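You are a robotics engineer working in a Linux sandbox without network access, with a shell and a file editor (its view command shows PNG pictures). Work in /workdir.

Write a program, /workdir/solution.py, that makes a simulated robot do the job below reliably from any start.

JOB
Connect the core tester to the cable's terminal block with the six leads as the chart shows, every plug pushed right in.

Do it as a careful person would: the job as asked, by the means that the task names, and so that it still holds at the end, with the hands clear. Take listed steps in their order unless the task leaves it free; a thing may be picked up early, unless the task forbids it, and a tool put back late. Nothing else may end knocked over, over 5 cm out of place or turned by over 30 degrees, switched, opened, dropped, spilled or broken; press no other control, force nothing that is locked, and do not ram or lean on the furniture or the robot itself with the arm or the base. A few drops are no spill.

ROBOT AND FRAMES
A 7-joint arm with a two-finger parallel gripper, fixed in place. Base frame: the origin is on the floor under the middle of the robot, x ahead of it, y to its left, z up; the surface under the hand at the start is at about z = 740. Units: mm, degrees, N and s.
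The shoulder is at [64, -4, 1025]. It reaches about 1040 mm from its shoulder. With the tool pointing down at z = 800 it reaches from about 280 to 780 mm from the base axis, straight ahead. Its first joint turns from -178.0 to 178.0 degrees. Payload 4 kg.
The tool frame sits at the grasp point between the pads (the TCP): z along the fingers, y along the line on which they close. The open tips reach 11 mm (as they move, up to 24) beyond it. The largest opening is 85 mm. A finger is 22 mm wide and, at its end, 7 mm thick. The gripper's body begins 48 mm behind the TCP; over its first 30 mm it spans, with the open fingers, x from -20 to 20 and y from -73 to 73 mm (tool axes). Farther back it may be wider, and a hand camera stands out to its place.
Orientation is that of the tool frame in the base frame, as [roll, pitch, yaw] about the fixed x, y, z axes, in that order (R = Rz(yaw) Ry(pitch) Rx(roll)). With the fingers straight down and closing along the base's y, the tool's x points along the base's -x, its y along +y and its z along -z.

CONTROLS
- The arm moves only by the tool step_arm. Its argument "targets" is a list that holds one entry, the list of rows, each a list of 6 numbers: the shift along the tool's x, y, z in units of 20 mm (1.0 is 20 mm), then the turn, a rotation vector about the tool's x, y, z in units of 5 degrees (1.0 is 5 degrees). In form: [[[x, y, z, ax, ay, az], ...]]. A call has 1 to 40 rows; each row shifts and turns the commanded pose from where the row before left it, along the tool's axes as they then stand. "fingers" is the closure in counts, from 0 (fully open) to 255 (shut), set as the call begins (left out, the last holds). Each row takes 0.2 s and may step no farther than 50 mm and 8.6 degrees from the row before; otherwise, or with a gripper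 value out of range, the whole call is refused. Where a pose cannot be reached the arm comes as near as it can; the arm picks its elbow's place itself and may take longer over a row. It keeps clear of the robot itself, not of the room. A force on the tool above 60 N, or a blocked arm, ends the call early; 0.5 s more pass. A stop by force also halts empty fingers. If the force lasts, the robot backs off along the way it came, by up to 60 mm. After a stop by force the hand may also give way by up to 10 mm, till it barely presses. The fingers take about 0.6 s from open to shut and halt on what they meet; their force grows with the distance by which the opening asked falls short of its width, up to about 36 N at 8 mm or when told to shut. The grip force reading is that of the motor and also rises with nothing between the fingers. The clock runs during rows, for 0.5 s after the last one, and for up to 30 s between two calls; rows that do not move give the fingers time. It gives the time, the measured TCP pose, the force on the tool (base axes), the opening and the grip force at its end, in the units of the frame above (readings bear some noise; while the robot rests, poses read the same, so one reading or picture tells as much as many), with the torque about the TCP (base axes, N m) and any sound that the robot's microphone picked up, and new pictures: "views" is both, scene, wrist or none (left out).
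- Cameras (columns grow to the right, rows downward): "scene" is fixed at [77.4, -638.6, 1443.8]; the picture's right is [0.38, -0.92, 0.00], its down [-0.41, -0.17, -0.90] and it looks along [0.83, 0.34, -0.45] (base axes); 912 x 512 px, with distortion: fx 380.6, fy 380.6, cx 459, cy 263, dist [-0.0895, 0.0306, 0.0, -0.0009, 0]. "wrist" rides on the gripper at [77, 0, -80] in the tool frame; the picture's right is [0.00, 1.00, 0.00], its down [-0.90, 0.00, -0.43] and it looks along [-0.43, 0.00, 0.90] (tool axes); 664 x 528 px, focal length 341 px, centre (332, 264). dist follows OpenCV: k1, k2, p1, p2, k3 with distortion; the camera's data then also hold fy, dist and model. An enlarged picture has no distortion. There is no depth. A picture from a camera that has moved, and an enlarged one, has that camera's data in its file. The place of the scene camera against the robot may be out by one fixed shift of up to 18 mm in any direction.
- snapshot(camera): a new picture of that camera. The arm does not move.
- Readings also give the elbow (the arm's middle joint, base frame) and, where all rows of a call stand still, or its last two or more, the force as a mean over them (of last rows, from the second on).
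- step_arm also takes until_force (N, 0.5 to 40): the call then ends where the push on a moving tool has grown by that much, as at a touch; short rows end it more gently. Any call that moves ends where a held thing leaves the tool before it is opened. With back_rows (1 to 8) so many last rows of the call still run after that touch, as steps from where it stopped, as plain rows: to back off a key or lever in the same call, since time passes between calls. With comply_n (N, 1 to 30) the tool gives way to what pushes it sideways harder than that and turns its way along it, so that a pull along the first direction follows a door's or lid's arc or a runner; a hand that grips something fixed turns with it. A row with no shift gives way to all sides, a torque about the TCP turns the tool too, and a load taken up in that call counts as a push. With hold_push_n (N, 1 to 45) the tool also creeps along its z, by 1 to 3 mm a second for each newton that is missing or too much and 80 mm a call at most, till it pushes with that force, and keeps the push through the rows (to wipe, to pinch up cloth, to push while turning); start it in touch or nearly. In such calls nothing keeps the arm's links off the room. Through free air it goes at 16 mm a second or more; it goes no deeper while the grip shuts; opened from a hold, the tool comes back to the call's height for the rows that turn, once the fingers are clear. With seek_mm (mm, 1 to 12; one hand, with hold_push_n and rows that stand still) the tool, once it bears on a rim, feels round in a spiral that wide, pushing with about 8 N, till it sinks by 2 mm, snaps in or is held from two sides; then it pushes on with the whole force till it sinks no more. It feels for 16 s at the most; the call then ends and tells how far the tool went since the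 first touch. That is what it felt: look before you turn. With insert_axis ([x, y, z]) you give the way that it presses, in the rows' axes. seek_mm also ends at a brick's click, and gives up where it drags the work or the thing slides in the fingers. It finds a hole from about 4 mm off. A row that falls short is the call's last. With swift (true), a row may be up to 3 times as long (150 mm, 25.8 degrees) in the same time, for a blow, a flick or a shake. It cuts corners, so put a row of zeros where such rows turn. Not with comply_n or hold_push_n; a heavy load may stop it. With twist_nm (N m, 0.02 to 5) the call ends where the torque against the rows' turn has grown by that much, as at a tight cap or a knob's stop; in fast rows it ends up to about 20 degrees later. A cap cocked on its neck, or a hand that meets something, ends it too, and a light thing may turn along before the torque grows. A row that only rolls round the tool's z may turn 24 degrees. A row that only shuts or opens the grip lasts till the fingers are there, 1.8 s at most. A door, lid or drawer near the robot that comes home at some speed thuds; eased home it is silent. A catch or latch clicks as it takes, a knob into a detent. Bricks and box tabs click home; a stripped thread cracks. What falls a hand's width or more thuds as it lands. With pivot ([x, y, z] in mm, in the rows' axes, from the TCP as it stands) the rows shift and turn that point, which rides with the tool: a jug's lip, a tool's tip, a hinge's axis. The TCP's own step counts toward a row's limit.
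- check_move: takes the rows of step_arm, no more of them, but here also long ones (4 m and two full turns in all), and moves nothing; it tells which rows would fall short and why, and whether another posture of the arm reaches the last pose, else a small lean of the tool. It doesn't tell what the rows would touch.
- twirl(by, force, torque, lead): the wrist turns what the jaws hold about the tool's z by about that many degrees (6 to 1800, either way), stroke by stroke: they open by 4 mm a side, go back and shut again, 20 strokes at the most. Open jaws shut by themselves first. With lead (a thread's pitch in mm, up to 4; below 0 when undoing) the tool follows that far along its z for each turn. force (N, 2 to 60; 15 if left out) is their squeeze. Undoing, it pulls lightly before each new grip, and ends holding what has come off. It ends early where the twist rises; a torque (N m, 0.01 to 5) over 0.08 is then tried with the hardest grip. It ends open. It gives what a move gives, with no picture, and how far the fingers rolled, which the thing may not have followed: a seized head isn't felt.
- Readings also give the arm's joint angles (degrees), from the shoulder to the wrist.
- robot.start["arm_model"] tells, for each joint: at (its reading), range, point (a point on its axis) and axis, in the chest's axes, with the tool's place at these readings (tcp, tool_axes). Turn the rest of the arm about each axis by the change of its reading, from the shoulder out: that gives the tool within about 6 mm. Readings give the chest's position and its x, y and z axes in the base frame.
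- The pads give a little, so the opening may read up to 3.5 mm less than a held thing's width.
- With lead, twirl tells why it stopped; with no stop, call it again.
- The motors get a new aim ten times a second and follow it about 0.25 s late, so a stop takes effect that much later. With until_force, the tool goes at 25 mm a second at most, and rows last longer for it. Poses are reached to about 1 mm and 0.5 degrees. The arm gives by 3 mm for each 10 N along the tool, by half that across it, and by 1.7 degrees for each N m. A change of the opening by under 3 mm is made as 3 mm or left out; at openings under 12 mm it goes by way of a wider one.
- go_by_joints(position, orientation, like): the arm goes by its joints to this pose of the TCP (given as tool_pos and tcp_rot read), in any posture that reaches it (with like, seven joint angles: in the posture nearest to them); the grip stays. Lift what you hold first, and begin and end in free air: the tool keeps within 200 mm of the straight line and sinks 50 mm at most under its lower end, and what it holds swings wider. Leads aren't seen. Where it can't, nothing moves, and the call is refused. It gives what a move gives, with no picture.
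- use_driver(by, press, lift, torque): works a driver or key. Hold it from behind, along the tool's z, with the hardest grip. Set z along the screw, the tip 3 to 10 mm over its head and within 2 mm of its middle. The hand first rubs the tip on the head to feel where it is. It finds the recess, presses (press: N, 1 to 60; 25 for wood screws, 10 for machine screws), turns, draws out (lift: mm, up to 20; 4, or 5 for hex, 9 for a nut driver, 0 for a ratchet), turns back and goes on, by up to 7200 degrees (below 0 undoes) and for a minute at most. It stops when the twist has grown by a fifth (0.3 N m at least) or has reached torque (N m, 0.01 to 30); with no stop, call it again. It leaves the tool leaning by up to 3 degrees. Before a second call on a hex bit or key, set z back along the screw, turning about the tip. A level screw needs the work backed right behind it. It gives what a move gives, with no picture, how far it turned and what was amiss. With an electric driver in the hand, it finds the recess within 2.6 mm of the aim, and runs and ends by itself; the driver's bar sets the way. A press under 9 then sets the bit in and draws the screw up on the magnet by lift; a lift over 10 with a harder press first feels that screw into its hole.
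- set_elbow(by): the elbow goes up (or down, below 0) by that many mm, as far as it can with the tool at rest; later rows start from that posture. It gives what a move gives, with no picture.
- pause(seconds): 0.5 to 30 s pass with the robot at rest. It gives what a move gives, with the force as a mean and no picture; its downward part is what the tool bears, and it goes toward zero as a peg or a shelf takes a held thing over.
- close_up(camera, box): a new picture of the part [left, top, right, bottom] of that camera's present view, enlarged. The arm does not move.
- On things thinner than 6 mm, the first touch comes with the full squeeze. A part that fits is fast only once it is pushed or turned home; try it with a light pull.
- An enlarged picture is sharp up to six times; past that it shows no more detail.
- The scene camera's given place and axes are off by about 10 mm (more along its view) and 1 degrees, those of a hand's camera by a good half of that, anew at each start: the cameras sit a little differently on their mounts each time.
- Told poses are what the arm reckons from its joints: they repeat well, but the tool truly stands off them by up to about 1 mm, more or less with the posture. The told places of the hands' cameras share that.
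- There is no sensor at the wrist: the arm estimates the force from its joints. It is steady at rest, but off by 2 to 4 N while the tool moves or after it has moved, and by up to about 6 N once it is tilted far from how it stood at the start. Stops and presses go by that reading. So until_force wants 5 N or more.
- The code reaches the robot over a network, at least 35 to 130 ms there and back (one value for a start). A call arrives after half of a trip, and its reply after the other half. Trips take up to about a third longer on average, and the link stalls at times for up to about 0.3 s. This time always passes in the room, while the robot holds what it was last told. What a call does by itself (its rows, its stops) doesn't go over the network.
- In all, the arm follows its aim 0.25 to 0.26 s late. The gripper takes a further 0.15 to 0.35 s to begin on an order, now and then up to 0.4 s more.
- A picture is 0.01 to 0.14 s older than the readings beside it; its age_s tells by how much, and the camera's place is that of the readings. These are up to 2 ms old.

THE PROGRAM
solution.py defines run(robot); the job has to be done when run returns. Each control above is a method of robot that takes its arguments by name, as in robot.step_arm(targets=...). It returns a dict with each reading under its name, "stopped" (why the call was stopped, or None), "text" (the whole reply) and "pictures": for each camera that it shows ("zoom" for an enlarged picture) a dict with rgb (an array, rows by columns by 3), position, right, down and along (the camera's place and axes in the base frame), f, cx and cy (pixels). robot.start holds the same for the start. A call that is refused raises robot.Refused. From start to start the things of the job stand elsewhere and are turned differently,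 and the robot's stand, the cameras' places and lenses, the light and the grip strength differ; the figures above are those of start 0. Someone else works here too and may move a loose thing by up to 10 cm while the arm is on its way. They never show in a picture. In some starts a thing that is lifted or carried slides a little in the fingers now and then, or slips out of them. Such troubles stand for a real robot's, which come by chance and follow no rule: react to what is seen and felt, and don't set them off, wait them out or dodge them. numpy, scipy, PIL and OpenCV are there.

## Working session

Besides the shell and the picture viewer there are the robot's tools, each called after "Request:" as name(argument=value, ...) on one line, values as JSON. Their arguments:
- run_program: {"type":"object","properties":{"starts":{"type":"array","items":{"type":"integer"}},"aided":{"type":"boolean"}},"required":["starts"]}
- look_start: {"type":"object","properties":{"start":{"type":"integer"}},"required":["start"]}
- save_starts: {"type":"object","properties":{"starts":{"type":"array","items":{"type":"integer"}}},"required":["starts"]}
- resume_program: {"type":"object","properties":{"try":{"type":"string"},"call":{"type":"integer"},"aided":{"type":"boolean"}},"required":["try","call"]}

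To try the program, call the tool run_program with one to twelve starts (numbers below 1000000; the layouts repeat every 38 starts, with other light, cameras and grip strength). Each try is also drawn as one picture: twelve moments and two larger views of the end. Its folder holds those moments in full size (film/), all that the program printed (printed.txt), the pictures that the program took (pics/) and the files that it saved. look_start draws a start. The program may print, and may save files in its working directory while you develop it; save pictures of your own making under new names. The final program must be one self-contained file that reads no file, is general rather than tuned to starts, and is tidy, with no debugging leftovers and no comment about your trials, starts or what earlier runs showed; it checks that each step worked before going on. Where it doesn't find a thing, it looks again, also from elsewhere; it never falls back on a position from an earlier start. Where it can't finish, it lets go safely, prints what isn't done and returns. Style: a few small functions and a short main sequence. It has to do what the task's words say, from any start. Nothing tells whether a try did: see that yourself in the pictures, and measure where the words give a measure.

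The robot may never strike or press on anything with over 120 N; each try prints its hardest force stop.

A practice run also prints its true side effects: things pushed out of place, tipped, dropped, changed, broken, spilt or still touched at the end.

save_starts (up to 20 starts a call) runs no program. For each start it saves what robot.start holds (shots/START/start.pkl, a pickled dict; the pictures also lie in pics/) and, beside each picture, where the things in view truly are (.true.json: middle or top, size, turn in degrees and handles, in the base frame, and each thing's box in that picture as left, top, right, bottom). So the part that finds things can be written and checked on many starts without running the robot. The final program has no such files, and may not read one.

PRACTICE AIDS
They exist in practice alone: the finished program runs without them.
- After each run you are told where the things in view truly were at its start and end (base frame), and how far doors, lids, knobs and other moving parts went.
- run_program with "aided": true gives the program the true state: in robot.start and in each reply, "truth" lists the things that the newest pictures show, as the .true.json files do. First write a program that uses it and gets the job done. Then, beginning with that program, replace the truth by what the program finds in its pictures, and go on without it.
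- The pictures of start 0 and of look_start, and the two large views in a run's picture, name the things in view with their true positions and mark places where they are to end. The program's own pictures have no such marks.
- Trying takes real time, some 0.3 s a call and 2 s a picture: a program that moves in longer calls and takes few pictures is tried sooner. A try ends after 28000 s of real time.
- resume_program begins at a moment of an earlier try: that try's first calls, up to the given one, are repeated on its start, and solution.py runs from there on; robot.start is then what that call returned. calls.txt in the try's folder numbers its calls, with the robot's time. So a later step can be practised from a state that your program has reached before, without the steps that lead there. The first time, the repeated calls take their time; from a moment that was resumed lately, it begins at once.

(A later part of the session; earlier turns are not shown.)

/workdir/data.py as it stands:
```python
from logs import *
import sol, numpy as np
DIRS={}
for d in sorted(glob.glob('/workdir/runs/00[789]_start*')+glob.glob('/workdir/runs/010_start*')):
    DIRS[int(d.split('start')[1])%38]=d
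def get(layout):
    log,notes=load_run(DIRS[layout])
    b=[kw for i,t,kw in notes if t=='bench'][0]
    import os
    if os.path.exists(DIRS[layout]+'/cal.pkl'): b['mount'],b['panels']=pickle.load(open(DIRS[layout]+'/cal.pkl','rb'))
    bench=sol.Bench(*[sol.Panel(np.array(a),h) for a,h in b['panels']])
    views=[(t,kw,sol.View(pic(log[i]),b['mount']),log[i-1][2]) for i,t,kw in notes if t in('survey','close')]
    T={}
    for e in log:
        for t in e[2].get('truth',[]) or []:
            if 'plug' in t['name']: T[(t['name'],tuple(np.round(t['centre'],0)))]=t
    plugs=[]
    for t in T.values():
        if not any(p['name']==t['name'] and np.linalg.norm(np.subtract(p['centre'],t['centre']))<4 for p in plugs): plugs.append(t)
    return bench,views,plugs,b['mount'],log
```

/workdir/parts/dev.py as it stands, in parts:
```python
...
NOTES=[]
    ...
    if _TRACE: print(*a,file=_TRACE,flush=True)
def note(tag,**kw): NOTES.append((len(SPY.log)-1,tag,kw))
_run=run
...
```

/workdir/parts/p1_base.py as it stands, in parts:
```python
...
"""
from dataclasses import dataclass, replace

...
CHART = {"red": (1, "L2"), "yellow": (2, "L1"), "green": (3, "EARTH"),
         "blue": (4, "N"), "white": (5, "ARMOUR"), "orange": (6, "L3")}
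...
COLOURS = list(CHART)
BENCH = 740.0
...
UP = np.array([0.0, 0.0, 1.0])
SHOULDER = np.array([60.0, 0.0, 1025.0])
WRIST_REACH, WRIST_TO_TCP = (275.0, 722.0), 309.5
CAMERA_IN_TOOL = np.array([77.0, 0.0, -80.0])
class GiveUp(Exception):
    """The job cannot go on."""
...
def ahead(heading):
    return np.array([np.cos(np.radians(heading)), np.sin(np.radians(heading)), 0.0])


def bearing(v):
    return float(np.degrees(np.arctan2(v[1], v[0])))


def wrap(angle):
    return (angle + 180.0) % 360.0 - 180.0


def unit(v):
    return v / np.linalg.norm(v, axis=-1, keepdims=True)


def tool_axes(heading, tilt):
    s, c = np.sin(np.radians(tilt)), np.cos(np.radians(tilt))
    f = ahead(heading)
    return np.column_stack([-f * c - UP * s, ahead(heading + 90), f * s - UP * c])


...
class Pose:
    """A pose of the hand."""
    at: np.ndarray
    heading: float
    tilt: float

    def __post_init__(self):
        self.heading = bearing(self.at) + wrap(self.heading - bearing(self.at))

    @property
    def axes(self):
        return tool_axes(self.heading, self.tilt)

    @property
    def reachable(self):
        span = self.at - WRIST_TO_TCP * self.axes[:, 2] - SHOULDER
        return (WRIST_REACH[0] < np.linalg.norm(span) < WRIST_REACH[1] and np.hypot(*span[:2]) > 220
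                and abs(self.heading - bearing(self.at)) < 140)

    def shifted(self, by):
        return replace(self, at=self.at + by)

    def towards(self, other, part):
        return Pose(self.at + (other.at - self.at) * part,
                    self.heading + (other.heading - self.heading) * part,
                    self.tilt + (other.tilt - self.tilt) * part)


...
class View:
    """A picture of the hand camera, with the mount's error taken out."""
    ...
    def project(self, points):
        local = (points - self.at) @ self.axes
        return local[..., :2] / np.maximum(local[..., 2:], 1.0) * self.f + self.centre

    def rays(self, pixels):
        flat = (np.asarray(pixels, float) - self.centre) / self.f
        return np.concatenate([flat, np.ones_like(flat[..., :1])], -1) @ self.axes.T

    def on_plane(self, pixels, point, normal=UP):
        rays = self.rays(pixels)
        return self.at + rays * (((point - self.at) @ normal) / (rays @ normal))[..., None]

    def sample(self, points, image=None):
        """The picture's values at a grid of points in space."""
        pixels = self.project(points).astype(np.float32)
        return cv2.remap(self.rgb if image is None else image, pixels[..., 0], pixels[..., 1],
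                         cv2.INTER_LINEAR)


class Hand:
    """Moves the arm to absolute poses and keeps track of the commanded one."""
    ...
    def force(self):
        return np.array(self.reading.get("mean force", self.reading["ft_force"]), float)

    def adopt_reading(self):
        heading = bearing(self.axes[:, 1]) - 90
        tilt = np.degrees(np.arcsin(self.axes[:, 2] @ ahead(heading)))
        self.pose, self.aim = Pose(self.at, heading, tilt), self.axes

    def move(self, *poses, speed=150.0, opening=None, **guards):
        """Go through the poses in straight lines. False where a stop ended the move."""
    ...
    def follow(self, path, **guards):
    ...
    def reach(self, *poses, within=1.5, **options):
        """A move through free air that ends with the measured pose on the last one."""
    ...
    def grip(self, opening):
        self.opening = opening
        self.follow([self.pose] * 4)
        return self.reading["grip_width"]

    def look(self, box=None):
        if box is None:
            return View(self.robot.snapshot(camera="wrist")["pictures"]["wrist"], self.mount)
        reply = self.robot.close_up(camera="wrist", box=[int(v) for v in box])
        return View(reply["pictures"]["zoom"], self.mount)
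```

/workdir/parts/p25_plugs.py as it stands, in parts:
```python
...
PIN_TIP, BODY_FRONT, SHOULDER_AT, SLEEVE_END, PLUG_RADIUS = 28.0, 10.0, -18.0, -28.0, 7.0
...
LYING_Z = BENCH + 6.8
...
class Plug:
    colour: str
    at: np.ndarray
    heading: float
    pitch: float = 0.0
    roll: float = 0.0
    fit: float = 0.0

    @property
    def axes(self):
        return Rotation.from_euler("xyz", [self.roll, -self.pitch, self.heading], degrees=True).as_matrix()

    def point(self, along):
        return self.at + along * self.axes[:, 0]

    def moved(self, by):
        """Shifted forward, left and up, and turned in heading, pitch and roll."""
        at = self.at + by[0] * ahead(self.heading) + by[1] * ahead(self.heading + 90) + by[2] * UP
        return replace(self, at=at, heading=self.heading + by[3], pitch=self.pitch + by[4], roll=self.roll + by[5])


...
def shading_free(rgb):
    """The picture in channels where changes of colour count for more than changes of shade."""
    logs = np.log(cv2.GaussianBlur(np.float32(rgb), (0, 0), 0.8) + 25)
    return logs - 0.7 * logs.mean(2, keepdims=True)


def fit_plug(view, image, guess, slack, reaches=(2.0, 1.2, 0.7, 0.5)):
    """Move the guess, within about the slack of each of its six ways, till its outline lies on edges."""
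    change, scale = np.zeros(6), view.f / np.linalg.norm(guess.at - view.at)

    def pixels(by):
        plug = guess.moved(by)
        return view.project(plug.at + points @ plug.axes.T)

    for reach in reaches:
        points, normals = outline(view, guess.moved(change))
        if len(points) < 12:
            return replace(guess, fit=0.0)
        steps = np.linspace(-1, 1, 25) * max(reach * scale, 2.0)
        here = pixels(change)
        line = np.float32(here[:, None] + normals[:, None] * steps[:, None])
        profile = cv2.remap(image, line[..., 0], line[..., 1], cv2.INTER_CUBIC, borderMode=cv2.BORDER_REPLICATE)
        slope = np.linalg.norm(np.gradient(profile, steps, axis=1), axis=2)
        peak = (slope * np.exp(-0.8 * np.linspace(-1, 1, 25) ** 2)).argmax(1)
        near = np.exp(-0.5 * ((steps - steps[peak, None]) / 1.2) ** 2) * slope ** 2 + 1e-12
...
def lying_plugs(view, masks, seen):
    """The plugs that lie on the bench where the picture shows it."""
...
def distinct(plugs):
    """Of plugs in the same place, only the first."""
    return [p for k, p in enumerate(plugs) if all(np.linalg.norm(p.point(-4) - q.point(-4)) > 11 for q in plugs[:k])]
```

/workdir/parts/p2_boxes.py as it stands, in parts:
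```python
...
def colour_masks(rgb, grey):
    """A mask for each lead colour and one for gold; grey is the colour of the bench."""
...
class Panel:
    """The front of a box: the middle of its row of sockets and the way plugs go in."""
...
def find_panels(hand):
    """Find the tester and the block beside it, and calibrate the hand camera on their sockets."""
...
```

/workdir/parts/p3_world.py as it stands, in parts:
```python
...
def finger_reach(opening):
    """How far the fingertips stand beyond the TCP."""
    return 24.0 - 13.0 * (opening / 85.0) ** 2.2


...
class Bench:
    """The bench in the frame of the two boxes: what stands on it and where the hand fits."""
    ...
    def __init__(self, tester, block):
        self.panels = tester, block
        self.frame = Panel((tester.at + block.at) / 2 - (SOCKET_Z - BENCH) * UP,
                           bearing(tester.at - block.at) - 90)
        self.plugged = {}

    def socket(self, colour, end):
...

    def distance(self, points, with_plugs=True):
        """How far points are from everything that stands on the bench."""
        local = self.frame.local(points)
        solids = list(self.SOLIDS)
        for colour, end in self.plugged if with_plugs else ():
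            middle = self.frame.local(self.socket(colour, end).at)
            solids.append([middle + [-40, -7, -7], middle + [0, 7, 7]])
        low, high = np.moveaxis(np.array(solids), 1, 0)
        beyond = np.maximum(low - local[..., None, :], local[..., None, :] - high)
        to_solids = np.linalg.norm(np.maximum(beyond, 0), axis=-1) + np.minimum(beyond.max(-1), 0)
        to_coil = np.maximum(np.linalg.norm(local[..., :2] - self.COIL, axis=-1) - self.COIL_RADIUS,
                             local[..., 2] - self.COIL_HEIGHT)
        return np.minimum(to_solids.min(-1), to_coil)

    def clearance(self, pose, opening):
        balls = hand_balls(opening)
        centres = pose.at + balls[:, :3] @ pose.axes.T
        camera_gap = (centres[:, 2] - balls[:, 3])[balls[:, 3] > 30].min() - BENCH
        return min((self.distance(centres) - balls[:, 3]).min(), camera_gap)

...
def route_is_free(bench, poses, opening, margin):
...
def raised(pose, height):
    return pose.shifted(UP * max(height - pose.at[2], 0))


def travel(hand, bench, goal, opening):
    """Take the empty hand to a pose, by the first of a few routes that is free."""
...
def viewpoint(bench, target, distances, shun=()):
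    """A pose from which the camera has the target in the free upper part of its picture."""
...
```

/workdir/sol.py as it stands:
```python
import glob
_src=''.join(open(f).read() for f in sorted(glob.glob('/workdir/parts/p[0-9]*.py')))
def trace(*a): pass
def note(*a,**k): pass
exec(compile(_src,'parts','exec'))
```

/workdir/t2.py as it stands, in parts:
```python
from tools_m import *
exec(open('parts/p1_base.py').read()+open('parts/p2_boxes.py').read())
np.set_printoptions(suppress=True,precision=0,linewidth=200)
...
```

```bash
cd /workdir; python3 - <<'E'
s=open('parts/p1_base.py').read()
s=s.replace('(275.0, 722.0)','(258.0, 722.0)')
s=s.replace('''    def adopt_reading(self):
        heading = bearing(self.axes[:, 1]) - 90
        tilt = np.degrees(np.arcsin(self.axes[:, 2] @ ahead(heading)))
        self.pose, self.aim = Pose(self.at, heading, tilt), self.axes
''','''    @property
    def measured(self):
        heading = bearing(self.axes[:, 1]) - 90
        return Pose(self.at, heading, np.degrees(np.arcsin(self.axes[:, 2] @ ahead(heading))))

    @property
    def width(self):
        return self.reading["grip_width"]

    def adopt_reading(self):
        self.pose, self.aim = self.measured, self.axes
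''')
s=s.replace('''        self.follow([self.pose] * 4)
        return self.reading["grip_width"]
''','''        self.follow([self.pose] * 4)
        return self.width
''')
s=s.replace('''    def look(self, box=None):
        if box is None:
            return View(self.robot.snapshot(camera="wrist")["pictures"]["wrist"], self.mount)
        reply = self.robot.close_up(camera="wrist", box=[int(v) for v in box])
        return View(reply["pictures"]["zoom"], self.mount)
''','''    def look(self):
        self.last_view = View(self.robot.snapshot(camera="wrist")["pictures"]["wrist"], self.mount)
        self.camera = self.axes.T @ (self.last_view.at - self.at), self.axes.T @ self.last_view.axes
        return self.last_view

    def look_at(self, points, margin=22):
        """An enlarged picture round some points."""
        view, (place, axes) = copy(self.last_view), self.camera
        view.at, view.axes = self.at + self.axes @ place, self.axes @ axes
        pixels, size = view.project(points), np.array(view.rgb.shape[1::-1])
        half = size * min(((np.ptp(pixels, axis=0) / 2 + margin) / size).max(), 0.5)
        middle = np.clip((pixels.min(0) + pixels.max(0)) / 2, half, size - half)
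        reply = self.robot.close_up(camera="wrist", box=[int(v) for v in (*(middle - half), *(middle + half))])
        return View(reply["pictures"]["zoom"], self.mount)
''')
s=s.replace("from dataclasses import","from copy import copy\nfrom dataclasses import")
open('parts/p1_base.py','w').write(s)

s=open('parts/p25_plugs.py').read()
s=s.replace('''    fit: float = 0.0

    @property''','''    fit: float = 0.0
    sight: object = None

    @property''')
s=s.replace('''def fit_plug(view, image, guess, slack, reaches=(2.0, 1.2, 0.7, 0.5)):''','''def fit_plug(view, image, guess, slack, shown=PIN_TIP, reaches=(2.0, 1.2, 0.7, 0.5)):''')
s=s.replace('''        if len(points) < 12:''','''        points, normals = points[points[:, 0] < shown + 0.1], normals[points[:, 0] < shown + 0.1]
        if len(points) < 12:''')
open('parts/p25_plugs.py','w').write(s)

s=open('parts/p3_world.py').read()
s=s.replace('''        self.plugged = {}
''','''        self.plugged, self.loose, self.failures, self.moves = set(), [], [], 0
''')
open('parts/p3_world.py','w').write(s)
E
cat > parts/p4_leads.py <<'E'
# ---------------------------------------------------------------- finding the leads

SURVEY_SPOTS = [(-170, 330), (0, 400), (20, 270), (-150, 0), (-170, -330), (0, -400), (20, -270)]
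CORD_RADIUS, FINGER_THICKNESS = 2.5, 7.4


class Sight:
    """What a picture shows of the bench top."""

    def __init__(self, hand, bench):
        self.view, self.moves = hand.look(), bench.moves
        self.open = self.open_bench(hand, bench)
        grey = np.median(self.view.rgb[self.open], 0) if self.open.sum() > 500 else np.full(3, 110.0)
        self.masks = colour_masks(self.view.rgb, grey)
        self.clutter = np.float32(np.any([self.masks[colour] for colour in COLOURS], 0))

    def open_bench(self, hand, bench):
        """The pixels where neither the fingers nor anything that stands there hides the bench."""
        view = self.view
        pixels = np.dstack(np.meshgrid(*map(np.arange, view.rgb.shape[1::-1])))
        points = view.on_plane(pixels, BENCH * UP)
        forward, left, _ = np.moveaxis(bench.frame.local(points), -1, 0)
        mask = np.uint8((forward > bench.FRONT + 4) & (forward < bench.BACK) & (np.abs(left) < bench.SIDE - 5)
                        & (np.linalg.norm(points - view.at, axis=-1) < 600) & (view.rays(pixels)[..., 2] < 0)
                        & (pixels[..., 1] < view.project(hand.at + hand.axes @ [11, 0, 24])[1] - 4))
        for low, high in bench.solids():
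            grid = np.meshgrid(*np.linspace(np.maximum(low - 2, [-999, -999, 0]), high + 2, 7).T)
            inside = bench.frame.point(*(axis.ravel() for axis in grid))
            inside = inside[(inside - view.at) @ view.axes[:, 2] > 20]
            if len(inside):
                cv2.fillConvexPoly(mask, cv2.convexHull(np.int32(view.project(inside))), 0)
        return mask > 0

    def shows(self, plug):
        ends = np.array([[plug.point(along) for along in (SLEEVE_END - 10, 0, PIN_TIP)]])
        return np.linalg.norm(plug.at - self.view.at) < 480 and self.view.sample(ends, np.float32(self.open)).min() > 0.9

    def room_beside(self, at, heading, radius, along):
        """The clear width to the left and to the right of something round that lies there."""
        ray, side = at - self.view.at, ahead(heading + 90)
        own = radius * np.hypot(1, ray @ side / ray[2]) + 1.2 + 1.5 * np.linalg.norm(ray) / self.view.f
        across = np.arange(own, radius + 24)
        line = at + np.arange(*along)[:, None, None] * ahead(heading)
        taken = [(self.view.sample(line + across[:, None] * way, self.clutter) > 0.5).sum(0) > 1 for way in (side, -side)]
        return np.array([across[row].min(initial=radius + 24) for row in taken]) - radius

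    def pieces(self, colour):
        """Into how many pieces a lead is cut by those that lie across it."""
        solid = cv2.morphologyEx(np.uint8(self.masks[colour] & self.open), cv2.MORPH_CLOSE, np.ones((2, 2)))
        count, labels, stats, _ = cv2.connectedComponentsWithStats(solid)
        return int((stats[1:, 4] > 60).sum())


def look_over(hand, bench):
    """Take a picture and bring the list of loose plugs up to date."""
    sight = Sight(hand, bench)
    found = [replace(plug, sight=sight) for plug in lying_plugs(sight.view, sight.masks, sight.open)]
    kept = [plug for plug in bench.loose if not sight.shows(plug)]
    bench.loose = [plug for plug in distinct(found + kept) if bench.open_ends(plug.colour)]
    trace("   sees", [(p.colour, *bench.frame.local(p.at)[:2].round().tolist(), round(wrap(p.heading - bench.frame.heading)), round(p.fit, 2)) for p in found])
    note("sight", loose=[(p.colour, p.at, p.heading, p.fit) for p in found], plugged=set(bench.plugged))
    return sight


def inspect(hand, bench, target, distances=(340, 280, 220), shun=()):
    pose = viewpoint(bench, target, distances, shun)
    if pose is None:
        return None
    travel(hand, bench, pose, 30.0)
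    return look_over(hand, bench)


def effort(bench, plug):
    """Lower for plugs that are easy to take, lie on top and are in the way of the others."""
    forward, left, _ = bench.frame.local(plug.at)
    return (abs(left) / 100 + forward / 200 + 1.5 * bench.failures_near(plug) + 3 * (plan_grasp(bench, plug) is None)
            + 0.5 * min(plug.sight.pieces(plug.colour), 4) + 3 * max(0.7 - plug.fit, 0))


def next_plug(hand, bench):
    """The plug to deal with next, freshly seen: the other end of a begun lead comes first."""
    begun = [colour for colour in COLOURS if len(bench.open_ends(colour)) == 1]
    for wanted in (begun, COLOURS) if begun else (COLOURS,):
        spots, eyes = [bench.frame.point(*spot) for spot in 2 * SURVEY_SPOTS], []
        while spots:
            plug = min((p for p in bench.loose if p.colour in wanted), key=lambda p: effort(bench, p), default=None)
            if plug is None:
                spot = min(range(min(len(spots), (len(spots) - 1) % len(SURVEY_SPOTS) + 1)),
                           key=lambda k: np.linalg.norm(spots[k] - hand.at))
                sight = inspect(hand, bench, spots.pop(spot), shun=eyes)
                eyes += [sight.view.at] if sight else []
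            elif plug.sight.moves == bench.moves:
                return plug
            else:
                bench.loose.remove(plug)
                inspect(hand, bench, plug.point(-40))
    raise GiveUp("no more plugs could be found")


# ---------------------------------------------------------------- taking hold

def pinch(bench, sight, at, heading, radius, tilts, height):
    """Pose and opening for the fingers round something that lies along the heading, or None."""
    gaps = sight.room_beside(at, heading, radius, (-15, 14))
    if gaps.min() < FINGER_THICKNESS + 2.5:
        return None
    play = np.minimum((gaps - FINGER_THICKNESS) / 2, 6.0)
    opening = 2 * radius + play.sum()
    for tilt in tilts:
        axes = tool_axes(heading, tilt)
        tips = at + ahead(heading + 90) * (play[0] - play[1]) / 2
        tips[2] = BENCH + height + 11 * np.sin(np.radians(tilt))
        pose = Pose(tips - axes[:, 2] * finger_reach(2 * radius), heading, tilt)
        above = pose.shifted(75 * UP)
        if pose.reachable and above.reachable and min(bench.clearance(p, opening) for p in (pose, above)) > 6:
            return pose, opening
    return None


def plan_grasp(bench, plug):
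    return pinch(bench, plug.sight, plug.point(-7.0), plug.heading, PLUG_RADIUS, (15.0, 19.0, 23.0, 27.0, 11.0), 1.3)


def come_down(hand, pose, opening):
    """Lower the open fingers round something and shut them; the width that they hold."""
    hand.reach(pose.shifted(16 * UP), opening=opening, within=0.9)
    if not hand.move(pose, speed=25, until_force=12) and hand.at[2] > pose.at[2] + 2.5:
        return 0.0
    if hand.at[2] > pose.at[2] + 0.8 and hand.force[2] < 6:
        hand.move(hand.pose.shifted(UP * (pose.at[2] - hand.at[2])))
    return hand.grip(0.0)


def let_go(hand, opening):
    hand.grip(opening)
    hand.move(hand.pose.shifted(-40 * hand.pose.axes[:, 2]), speed=80)


@dataclass
class Hold:
    """A plug in the fingers: where it was when the hand was at that pose."""
    plug: Plug
    pose: Pose

    def plug_with(self, pose):
        at = pose.at + pose.axes @ self.pose.axes.T @ (self.plug.at - self.pose.at)
        return replace(self.plug, at=at, heading=self.plug.heading + pose.heading - self.pose.heading,
                       pitch=self.plug.pitch + pose.tilt - self.pose.tilt)

    def pose_for(self, socket, depth):
        """The pose that has the plug in line with the socket and its tip that deep inside."""
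        turned = Pose(self.pose.at, self.pose.heading + socket.heading - self.plug.heading,
                      self.pose.tilt - self.plug.pitch)
        return turned.shifted(socket.point(depth - PIN_TIP) - self.plug_with(turned).at)


def holds_plug(hand):
    return 11.0 < hand.width < 15.5


def pick_up(hand, bench, plug):
    """Look at the plug from close by and grasp it; the hold, or None."""
    pose, opening = plan_grasp(bench, plug)
    hovers = [pose.shifted(80 * UP + forward * ahead(pose.heading)) for forward in (18, 9, 0)]
    travel(hand, bench, next((p for p in hovers if p.reachable and bench.clearance(p, 30) > 6), hovers[-1]), opening)
    bench.loose = [other for other in bench.loose if other is not plug]
    sight = look_over(hand, bench)
    plug = next((p for p in bench.loose if p.sight is sight and p.colour == plug.colour
                 and np.linalg.norm(p.at - plug.at) < 15 and abs(wrap(p.heading - plug.heading)) < 30), None)
    plan = plug and plan_grasp(bench, plug)
    if not plan:
        return None
    bench.moves += 1
    come_down(hand, *plan)
    if not holds_plug(hand):
        let_go(hand, plan[1] + 3)
        return None
    bench.loose.remove(plug)
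    pose = hand.measured
    centred = plug.at - ((plug.at - pose.at) @ pose.axes[:, 1]) * pose.axes[:, 1]
    return Hold(Plug(plug.colour, centred, pose.heading, 0.0, 0.0 if hand.width > 13.1 else 22.5), pose)


def cord_points(sight, colour):
    """Points along the middle of a lead's cord, each with the cord's heading there."""
    rows, columns = np.nonzero(sight.masks[colour] & sight.open)
    points = sight.view.on_plane(np.column_stack([columns, rows]), (BENCH + CORD_RADIUS) * UP)
    for seed in points[np.unique(np.round(points / 12), axis=0, return_index=True)[1]]:
        near = points[np.linalg.norm(points - seed, axis=1) < 13]
        if len(near) > 15:
            spread, ways = np.linalg.eigh(np.cov(near[:, :2].T))
            if spread[0] < 2.2 ** 2 and spread[1] > 6 ** 2:
                yield near.mean(0), bearing(ways[:, 1])


def plan_tow(bench, plug, grip, pose):
    """Where to pull a pinched cord so that its plug trails to a free place, or None."""
    trail, options = np.linalg.norm(grip - plug.at), []
    anchors = [bench.socket(plug.colour, end).at for end in (0, 1) if end not in bench.open_ends(plug.colour)]
    others = [p.at for p in bench.loose if p is not plug] + [at for _, at in bench.failures]
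    for forward in range(-285, -100, 25):
        for left in range(-480, 481, 25):
            goal = bench.frame.point(forward, left, CORD_RADIUS)
            pull = np.linalg.norm(goal - plug.at) - trail
            tether = all(np.linalg.norm(goal - a) < max(np.linalg.norm(grip - a), 420 - trail) for a in anchors)
            if 60 < pull < 320 and tether:
                heading = bearing(plug.at - goal)
                end = goal + trail * ahead(heading)
                crowd = sum(np.exp(-(np.linalg.norm(end - other) / 45) ** 2) for other in others)
                options.append((pull / 100 + 4 * crowd + np.linalg.norm(goal - grip) / 200, goal, end, heading))
    best, best_cost = None, np.inf
    around = np.dstack([*np.meshgrid(*[np.arange(-24.0, 25.0, 2.0)] * 2), np.zeros((25, 25))])
    for cost, goal, end, heading in sorted(options, key=lambda option: option[0]):
        taking = Pose(end - 14 * ahead(heading) + 25 * UP, heading, 19.0)
        if cost < best_cost and taking.shifted(25 * ahead(heading)).reachable and taking.reachable and bench.clearance(taking, 30) > 25:
            cost += min(20 * plug.sight.view.sample(end + around, plug.sight.clutter).mean(), 2)
            route = [pose.shifted(26 * UP), pose.shifted(goal - grip + 26 * UP)]
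            if cost < best_cost and route_is_free(bench, route, 5, 6):
                best, best_cost = route, cost
    return best


def tow(hand, bench, plug):
    """Pinch the cord and pull the plug to where the hand can take it."""
    points = [(at, way) for at, way in cord_points(plug.sight, plug.colour) if np.linalg.norm(at - plug.at) > 45]
    for at, way in sorted(points, key=lambda point: np.linalg.norm(point[0] - plug.at)):
        heading = bench.frame.heading + wrap(2 * (way - bench.frame.heading)) / 2
        plan = pinch(bench, plug.sight, at, heading, CORD_RADIUS + 1, (4.0, 12.0, 20.0), 0.5)
        route = plan and plan_tow(bench, plug, at, plan[0])
        if route:
            trace("tow", plug.colour, bench.frame.local(plug.at).round(), "by", bench.frame.local(at).round(), "to", bench.frame.local(route[1].at).round())
            travel(hand, bench, plan[0].shifted(50 * UP), plan[1])
            bench.moves += 1
            if 1.5 < come_down(hand, *plan) < 8:
                hand.move(*route, route[1].shifted(-22 * UP), speed=90)
                bench.loose.append(replace(plug, at=hand.at * [1, 1, 0] + LYING_Z * UP
                                           + unit(plug.at - hand.at) * np.linalg.norm(plug.at - at) * [1, 1, 0]))
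                bench.loose.remove(plug)
            let_go(hand, plan[1] + 3)
            return
    trace("no tow for", plug.colour)


E
cat > parts/p5_sockets.py <<'E'
# ---------------------------------------------------------------- plugging in

CARRY_Z, STAND_OFF = BENCH + 92, 9.0
HOME = PIN_TIP - BODY_FRONT


def carry(hand, bench, goal):
    """Take the held plug to a pose before its socket, keeping low. False where the plug was lost."""
    start = hand.pose
    lifts = [raised(start.shifted(-back * ahead(start.heading)), CARRY_Z) for back in (30, 0)]
    lift = next((p for p in lifts if route_is_free(bench, [start, p], 14, 4)), lifts[-1])
    routes = []
    for lane in (-105, -140, -180):
        forward, left, _ = bench.frame.local(lift.at)
        out = Pose(bench.frame.point(min(forward, lane), left, CARRY_Z - BENCH), lift.heading, 12.0)
        before = Pose(bench.frame.point(lane, bench.frame.local(goal.at)[1], CARRY_Z - BENCH), goal.heading, 12.0)
        near = raised(goal.shifted(-20 * ahead(goal.heading)), CARRY_Z - 10)
        routes += [[lift, out, before, near], [lift, out, before.towards(out, 0.5).shifted(60 * ahead(goal.heading)), near]]
    route = next((r for r in routes if route_is_free(bench, r, 14, 4)), routes[0])
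    hand.move(route[0], speed=80)
    return holds_plug(hand) and hand.reach(*route[1:], goal, speed=130) and holds_plug(hand)


def sight_hole(view, socket):
    """The socket, set right by where its dark hole shows in the picture."""
    grid = np.arange(-80, 81) / 10
    face = view.sample(socket.point(left=-grid[None], up=-grid[:, None])).min(2)
    radius = np.hypot(*np.meshgrid(grid[40:-40], grid[40:-40]))
    rim, hole = np.exp(-((radius - 3.4) / 0.3) ** 2), np.exp(-((radius - 2.5) / 0.4) ** 2)
    scores = cv2.matchTemplate(np.log(np.float32(face) + 25), np.float32(rim / rim.sum() - hole / hole.sum()), cv2.TM_CCORR)
    down, right = np.array(np.unravel_index(scores.argmax(), scores.shape)) / 10 - 4
    trace("   hole", round(float(scores.max()), 2), "right", round(right, 1), "down", round(down, 1))
    return Panel(socket.point(left=-right, up=-down), socket.heading) if scores.max() > 0.5 else socket


def look_in_hand(hand, hold, socket):
    """The hold and the socket, as an enlarged picture shows them."""
    guess = hold.plug_with(hand.measured)
    view = hand.look_at(np.array([guess.point(SLEEVE_END), socket.at]))
    image, depth = shading_free(view.rgb), socket.local(guess.point(PIN_TIP))[0]
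    shown = PIN_TIP if depth < 0 else BODY_FRONT
    best = fit_plug(view, image, guess, [1.5, 0.7, 0.7, 2, 4, 15], shown)
    trace("   held", ((best.at - guess.at) @ guess.axes).round(1), "h", round(best.heading - guess.heading, 1), "p", round(best.pitch - guess.pitch, 1), "r", round(best.roll), "fit", round(best.fit, 2), "tip", socket.local(best.point(PIN_TIP)).round(1))
    note("held", guess=guess, best=best, socket=socket, shown=shown)
    return Hold(best, hand.measured), sight_hole(view, socket) if depth < -4 else socket


def advance(hand, hold, socket, depth, **options):
    """Move the plug's tip along the socket's axis, making up for what the arm is off it."""
    tip = socket.local(hold.plug_with(hand.measured).point(PIN_TIP))
    goal = hold.pose_for(socket, depth)
    sideways = socket.at - socket.point(left=tip[1], up=tip[2])
    forward = (depth - tip[0]) * ahead(socket.heading)
    hand.move(hand.pose.shifted(sideways + forward), **options)
    return socket.local(hold.plug_with(hand.measured).point(PIN_TIP))


def enter(hand, hold, socket):
    """Aim the pin at its socket and slide it in; the hold and the socket, or None after a miss."""
    hand.reach(hold.pose_for(socket, -STAND_OFF + 2), speed=40, within=0.8)
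    advance(hand, hold, socket, -4.0, speed=20)
    trace("   at", advance(hand, hold, socket, -1.5, speed=15).round(1))
    tip = advance(hand, hold, socket, 7.0, speed=10, until_force=9)
    trace("   in", tip.round(1))
    return tip[0] > 3.0


def push_home(hand, hold, socket):
    """Push till the plug snaps home or slides in the fingers, then take the push off."""
    way, start = ahead(socket.heading), hand.force
    for _ in range(20):
        depth = socket.local(hold.plug_with(hand.measured).point(PIN_TIP))[0]
        push = (start - hand.force) @ way
        trace("   push", round(depth, 1), round(push, 1))
        if "snap" in str(hand.reading.get("heard")) or depth > HOME + 3 or push > 50:
            break
        if not hand.move(hand.pose.shifted(way * np.clip(HOME - depth, 3, 6)), speed=12):
            break
    lag = (hand.pose.at - hand.at) @ way
    hand.move(hand.pose.shifted(-way * max(lag - 2, 0)), speed=40)


def plug_in_socket(hand, bench, colour, end):
    """The plug as it shows in its socket, or None."""
    socket = bench.socket(colour, end)
    guess = Plug(colour, socket.point(-BODY_FRONT), socket.heading)
    view = hand.look_at(np.array([guess.point(SLEEVE_END - 15), socket.at]))
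    image = shading_free(view.rgb)
    fits = [fit_plug(view, image, guess.moved([-out, 0, 0, 0, 0, 0]), [3, 0.7, 0.3, 2, 2, 15], BODY_FRONT) for out in (0, 3, 6, 10)]
    best = max(fits, key=lambda plug: plug.fit)
    trace("   seat", socket.local(best.at).round(1), round(best.fit, 2))
    note("seat", best=best, socket=socket)
    return best if best.fit > 0.5 else None


def connect(hand, bench, hold):
    """Carry the held plug to its socket and push it in; of a new lead, to the farther box."""
    colour = hold.plug.colour
    end = max(bench.open_ends(colour), key=lambda e: np.linalg.norm(bench.panels[e].at - hand.at))
    socket = bench.socket(colour, end)
    trace("connect", colour, end)
    if carry(hand, bench, hold.pose_for(socket, -STAND_OFF)):
        for _ in range(4):
            hold, socket = look_in_hand(hand, hold, socket)
            if enter(hand, hold, socket):
                look_in_hand(hand, hold, socket)
                push_home(hand, hold, socket)
                let_go(hand, 22.0)
                plug_in_socket(hand, bench, colour, end)
                bench.plugged.add((colour, end))
                return True
            hand.reach(hold.pose_for(socket, -STAND_OFF), speed=40)
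    let_go(hand, 22.0)
    return False


E
cat > parts/p6_main.py <<'E'
# ---------------------------------------------------------------- the job

def wire_up(hand, bench):
    for spot in SURVEY_SPOTS:
        inspect(hand, bench, bench.frame.point(*spot))
    for _ in range(30):
        if len(bench.plugged) == 2 * len(CHART):
            return
        plug = next_plug(hand, bench)
        trace("next", plug.colour, bench.frame.local(plug.at).round(), round(wrap(plug.heading - bench.frame.heading)), "t", hand.reading["time_s"])
        if bench.failures_near(plug) < 2 and plan_grasp(bench, plug):
            hold = pick_up(hand, bench, plug)
            if hold and connect(hand, bench, hold):
                continue
            trace("FAILED", plug.colour, "held" if hold else "not held")
        else:
            tow(hand, bench, plug)
        bench.failures.append((plug.colour, plug.at))
    raise GiveUp("too many attempts failed")


def run(robot):
    hand = Hand(robot)
    bench = Bench(*find_panels(hand))
    note('bench', mount=hand.mount, panels=[(p.at, p.heading) for p in bench.panels])
    try:
        wire_up(hand, bench)
    except GiveUp as reason:
        print("Not done:", reason)
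    travel(hand, bench, Pose(bench.frame.point(-60, 0, 230), bench.frame.heading, 25.0), 30)
    hand.look(); note("end")
E
python3 - <<'E'
s=open('/workdir/parts/p3_world.py').read()
s=s.replace('''    def distance(self, points, with_plugs=True):
        """How far points are from everything that stands on the bench."""
        local = self.frame.local(points)
        solids = list(self.SOLIDS)
        for colour, end in self.plugged if with_plugs else ():
            middle = self.frame.local(self.socket(colour, end).at)
            solids.append([middle + [-40, -7, -7], middle + [0, 7, 7]])
        low, high = np.moveaxis(np.array(solids), 1, 0)
''','''    def open_ends(self, colour):
        return [end for end in (0, 1) if (colour, end) not in self.plugged]

    def failures_near(self, plug):
        return sum(colour == plug.colour and np.linalg.norm(at - plug.at) < 15 for colour, at in self.failures)

    def solids(self):
        middles = [self.frame.local(self.socket(*which).at) for which in self.plugged]
        return np.array([*self.SOLIDS, *([middle + [-40, -7, -7], middle + [0, 7, 7]] for middle in middles)])

    def distance(self, points, with_plugs=True):
        """How far points are from everything that stands on the bench."""
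        local = self.frame.local(points)
        low, high = np.moveaxis(self.solids() if with_plugs else self.SOLIDS, 1, 0)
''')
open('/workdir/parts/p3_world.py','w').write(s)
s=open('/workdir/parts/p4_leads.py').read()
s=s.replace('''            grid = np.meshgrid(*np.linspace(np.maximum(low - 2, [-999, -999, 0]), high + 2, 7).T)''','''            grid = np.meshgrid(*np.linspace(np.maximum(low - 2, [-np.inf, -np.inf, 0]), high + 2, 7).T)''')
open('/workdir/parts/p4_leads.py','w').write(s)
s=open('/workdir/parts/dev.py').read()
s=s.replace("def note(tag,**kw): NOTES.append((len(SPY.log)-1,tag,kw))","def note(tag,**kw): NOTES.append((len(SPY.log)-1,tag,{k:({a:b for a,b in vars(v).items() if a!='sight'} if hasattr(v,'__dataclass_fields__') else v) for k,v in kw.items()}))")
open('/workdir/parts/dev.py','w').write(s)
E
./mk.sh; cat > t_plan.py <<'E'
# offline: plans on the stored surveys
from data import *
import sol, time
from sol import *
class FH:
    def __init__(s,v,r): s.v=v; s.at=np.array(r['tool_pos']); s.axes=Rotation.from_euler('xyz',r['tcp_rot'],degrees=True).as_matrix(); s.width=4
    def look(s): return s.v
    def __getattr__(s,n): return lambda *a,**k: 0.0
sol.travel=lambda *a:None; sol.come_down=lambda *a:0; sol.let_go=lambda *a:0
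T=[]
sol.trace=lambda *a: T.append(a) if 'tow' in a[0] else None
for L in range(38):
    bench,views,plugs,mount,log=get(L)
    for tag,kw,v,r in views:
        if tag=='survey': h=FH(v,r); look_over(h,bench)
    t0=time.time(); E=sorted(bench.loose,key=lambda p:effort(bench,p)); t1=time.time()-t0
    out=[]; T.clear(); t0=time.time()
    for p in E:
        g=plan_grasp(bench,p)
        if g is None:
            tow(h,bench,p); out.append(p.colour[0].upper()+('!' if T[-1][0]!='tow' else ''))
        else: out.append(p.colour[0]+str(p.sight.pieces(p.colour)))
    print(L,len(E),' '.join(out),round(t1,2),round(time.time()-t0,1))
E
python3 t_plan.py
```

```text
0 12 g2 g2 w2 O O Y Y W R B! R B! 0.01 0.2
1 12 o2 g2 o2 g2 r1 w2 r2 w2 b2 b2 Y Y 0.01 0.1
2 12 o2 o2 g2 g2 w2 w2 b2 b2 y5 R y5 R 0.01 0.1
3 12 g3 o2 o2 r2 r2 b2 b2 y4 y4 W G! W 0.01 0.1
4 12 g2 g2 o2 w2 o2 b2 r3 y5 y5 W B R 0.01 0.1
5 12 g2 o1 g2 r2 b2 w2 b2 O w2 y5 R Y 0.01 0.1
6 12 g1 o1 g1 o1 r2 r2 b2 y3 y3 W W B 0.01 0.1
7 7 g2 g2 w2 w2 y3 O Y 0.01 0.1
8 12 g2 g2 o2 o2 w3 b2 R R Y W B Y 0.01 0.2
9 12 o2 o2 w2 r3 y2 G r3 G y2 b3 b3 W 0.01 0.1
10 12 g2 o2 o2 w1 w1 r2 r2 b2 y4 y4 G B 0.01 0.1
11 12 r2 g2 r2 o2 b2 w3 y4 G! y4 O W B 0.01 0.1
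12 12 g2 g2 o2 b2 b2 y4 y4 R O R W W 0.01 0.1
13 12 g2 g2 o2 o2 r2 y6 w2 y6 b4 w3 R B 0.01 0.1
14 12 o2 g2 o2 g2 w1 w1 r2 r2 y4 y4 B B 0.01 0.1
15 12 w1 w1 y1 b3 y1 b3 O G R O G R 0.01 0.2
16 12 o2 o2 g2 g2 b2 r2 w2 r2 w2 y3 y3 B! 0.01 0.0
17 12 o2 o2 w2 w2 b2 G b2 y4 G y4 R! R! 0.01 0.1
18 12 g2 o2 o2 g2 r1 w2 w2 b2 r1 y4 y4 B 0.01 0.0
19 10 g2 g2 w2 w2 b2 b2 y6 O y4 O 0.01 0.1
20 12 g2 g2 o2 o2 w2 w2 b2 r3 r3 y3 y5 B! 0.01 0.0
21 12 g3 g3 w2 o2 w2 r2 o2 y3 b2 R! Y B 0.01 0.1
22 11 g2 g2 o2 o2 w1 r2 w1 r2 b2 b2 y3 0.01 0.0
23 12 o2 o2 g3 r1 r2 b2 b2 y1 y1 G W W 0.01 0.1
24 12 g2 g2 b2 r2 b2 r2 y5 y5 W O W O 0.01 0.1
25 12 o1 o1 r1 r2 b2 g5 b2 g5 y6 y6 W W 0.01 0.1
26 10 g2 g2 o2 o2 w2 w2 y3 y3 R R 0.01 0.1
27 12 o1 g3 g3 w2 b2 b2 y5 O y5 R R W 0.01 0.1
28 9 o2 o2 r1 w1 w1 y2 G G Y 0.01 0.1
29 12 o2 g1 g2 o2 r2 r2 w1 w1 b2 b2 y3 y3 0.01 0.0
30 6 g2 g2 w2 w2 y3 y3 0.01 0.0
31 12 o1 o1 g2 g2 w2 r3 b2 y4 r3 y4 W B 0.01 0.1
32 12 o2 b2 b2 y6 G! G! y6 O W R W R 0.01 0.2
33 12 g2 g2 w2 o2 o2 r2 b2 y4 W R B Y 0.01 0.1
34 12 g2 g2 o2 o2 y4 W y4 W B! R B! R 0.01 0.2
35 12 o2 o2 g2 r2 w2 r2 w2 b2 y2 b2 y2 G 0.01 0.0
36 7 g2 g2 o2 o2 w2 w2 y3 0.01 0.0
37 12 g2 g2 w3 w3 r3 b2 b2 y7 y7 O O R 0.01 0.1
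```

Request:
run_program(starts=[2,4,9], aided=true)

```text
start 2: the program ran to its end; ended at 527 s after 383 calls; force stops 0; side effects: none; picture: runs/012_start2/film.png
truly, at the start (base frame, mm): red lead middle [486.0, 325.0, 743.0]; red plug middle [632.0, 341.0, 747.0], turned -91.0 degrees; red plug middle [632.0, 303.0, 747.0], turned -91.0 degrees; yellow lead middle [514.0, -468.0, 743.0]; yellow plug middle [636.0, -386.0, 747.0], turned -64.0 degrees; yellow plug middle [653.0, -420.0, 747.0], turned -64.0 degrees; green lead middle [364.0, -169.0, 743.0]; green plug middle [511.0, -177.0, 747.0], turned -100.0 degrees; green plug middle [504.0, -214.0, 747.0], turned -100.0 degrees; blue lead middle [374.0, 506.0, 743.0]; blue plug middle [518.0, 479.0, 747.0], turned -108.0 degrees; blue plug middle [506.0, 443.0, 747.0], turned -108.0 degrees; white lead middle [328.0, -319.0, 743.0]; white plug middle [471.0, -283.0, 747.0], turned -83.0 degrees; white plug middle [475.0, -321.0, 747.0], turned -83.0 degrees; orange lead middle [276.0, 206.0, 740.0]
truly, at the end (base frame, mm): red lead middle [473.0, 111.0, 758.0]; red plug middle [549.0, -14.0, 785.0], turned -91.0 degrees; red plug middle [564.0, 289.0, 747.0], turned -31.0 degrees; yellow lead middle [425.0, 88.0, 765.0]; yellow plug middle [550.0, 212.0, 785.0], turned -90.0 degrees; yellow plug middle [550.0, 19.0, 785.0], turned -90.0 degrees; green lead middle [429.0, 31.0, 762.0]; green plug middle [550.0, 179.0, 785.0], turned -90.0 degrees; green plug middle [549.0, -113.0, 785.0], turned -90.0 degrees; blue lead middle [417.0, 33.0, 763.0]; blue plug middle [550.0, 146.0, 785.0], turned -90.0 degrees; blue plug middle [550.0, -80.0, 785.0], turned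 -90.0 degrees; white lead middle [421.0, -15.0, 762.0]; white plug middle [550.0, 113.0, 785.0], turned -90.0 degrees; white plug middle [548.0, -146.0, 785.0], turned -90.0 degrees; orange lead middle [410.0, 18.0, 758.0]
Not done: too many attempts failed
real 857

start 4: the program ran to its end; ended at 540 s after 395 calls; force stops 0; side effects: none; picture: runs/012_start4/film.png
truly, at the start (base frame, mm): red lead middle [154.0, 688.0, 743.0]; red plug middle [230.0, 815.0, 747.0], turned -59.0 degrees; red plug middle [249.0, 783.0, 747.0], turned -59.0 degrees; yellow lead middle [682.0, 159.0, 743.0]; yellow plug middle [752.0, 290.0, 747.0], turned -47.0 degrees; yellow plug middle [778.0, 262.0, 747.0], turned -47.0 degrees; green lead middle [463.0, 132.0, 743.0]; green plug middle [523.0, 266.0, 747.0], turned -32.0 degrees; green plug middle [556.0, 246.0, 747.0], turned -32.0 degrees; blue lead middle [39.0, 644.0, 743.0]; blue plug middle [133.0, 757.0, 747.0], turned -47.0 degrees; blue plug middle [159.0, 729.0, 747.0], turned -47.0 degrees; white lead middle [552.0, 17.0, 742.0]; white plug middle [604.0, 155.0, 747.0], turned -28.0 degrees; white plug middle [637.0, 137.0, 747.0], turned -28.0 degrees; orange lead middle [137.0, 529.0, 743.0]
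truly, at the end (base frame, mm): red lead middle [335.0, 410.0, 761.0]; red plug middle [321.0, 598.0, 785.0], turned -45.0 degrees; red plug middle [504.0, 415.0, 785.0], turned -45.0 degrees; yellow lead middle [322.0, 406.0, 761.0]; yellow plug middle [344.0, 575.0, 785.0], turned -45.0 degrees; yellow plug middle [481.0, 438.0, 785.0], turned -45.0 degrees; green lead middle [386.0, 363.0, 759.0]; green plug middle [368.0, 551.0, 785.0], turned -45.0 degrees; green plug middle [574.0, 345.0, 785.0], turned -45.0 degrees; blue lead middle [406.0, 401.0, 768.0]; blue plug middle [551.0, 368.0, 785.0], turned -45.0 degrees; blue plug middle [391.0, 528.0, 785.0], turned -46.0 degrees; white lead middle [417.0, 326.0, 758.0]; white plug middle [414.0, 505.0, 785.0], turned -45.0 degrees; white plug middle [598.0, 322.0, 785.0], turned -45.0 degrees; orange lead middle [383.0, 337.0, 758.0]
real 864

start 9: the program ran to its end; ended at 611 s after 420 calls; force stops 0; side effects: none; picture: runs/012_start9/film.png
truly, at the start (base frame, mm): red lead middle [94.0, 637.0, 743.0]; red plug middle [211.0, 727.0, 747.0], turned -58.0 degrees; red plug middle [230.0, 694.0, 747.0], turned -55.0 degrees; yellow lead middle [685.0, 96.0, 743.0]; yellow plug middle [753.0, 226.0, 747.0], turned -35.0 degrees; yellow plug middle [784.0, 204.0, 747.0], turned -35.0 degrees; green lead middle [398.0, 63.0, 740.0]; green plug middle [466.0, 195.0, 747.0], turned -32.0 degrees; green plug middle [482.0, 178.0, 746.0], turned -30.0 degrees; blue lead middle [64.0, 578.0, 744.0]; blue plug middle [58.0, 724.0, 747.0], turned -9.0 degrees; blue plug middle [117.0, 719.0, 747.0], turned -13.0 degrees; white lead middle [541.0, 113.0, 743.0]; white plug middle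 [665.0, 190.0, 747.0], turned -68.0 degrees; white plug middle [683.0, 155.0, 747.0], turned -68.0 degrees; orange lead middle [59.0, 473.0, 744.0]
truly, at the end (base frame, mm): red lead middle [290.0, 378.0, 760.0]; red plug middle [286.0, 562.0, 785.0], turned -45.0 degrees; red plug middle [468.0, 378.0, 785.0], turned -45.0 degrees; yellow lead middle [281.0, 374.0, 761.0]; yellow plug middle [309.0, 539.0, 785.0], turned -45.0 degrees; yellow plug middle [446.0, 402.0, 785.0], turned -45.0 degrees; green lead middle [350.0, 326.0, 764.0]; green plug middle [333.0, 516.0, 785.0], turned -45.0 degrees; green plug middle [539.0, 309.0, 785.0], turned -45.0 degrees; blue lead middle [340.0, 325.0, 768.0]; blue plug middle [516.0, 333.0, 785.0], turned -45.0 degrees; blue plug middle [356.0, 492.0, 785.0], turned 135.0 degrees; white lead middle [379.0, 289.0, 761.0]; white plug middle [379.0, 469.0, 785.0], turned -45.0 degrees; white plug middle [561.0, 285.0, 785.0], turned -45.0 degrees; orange lead middle [349.0, 302.0, 757.0]
real 1044
```

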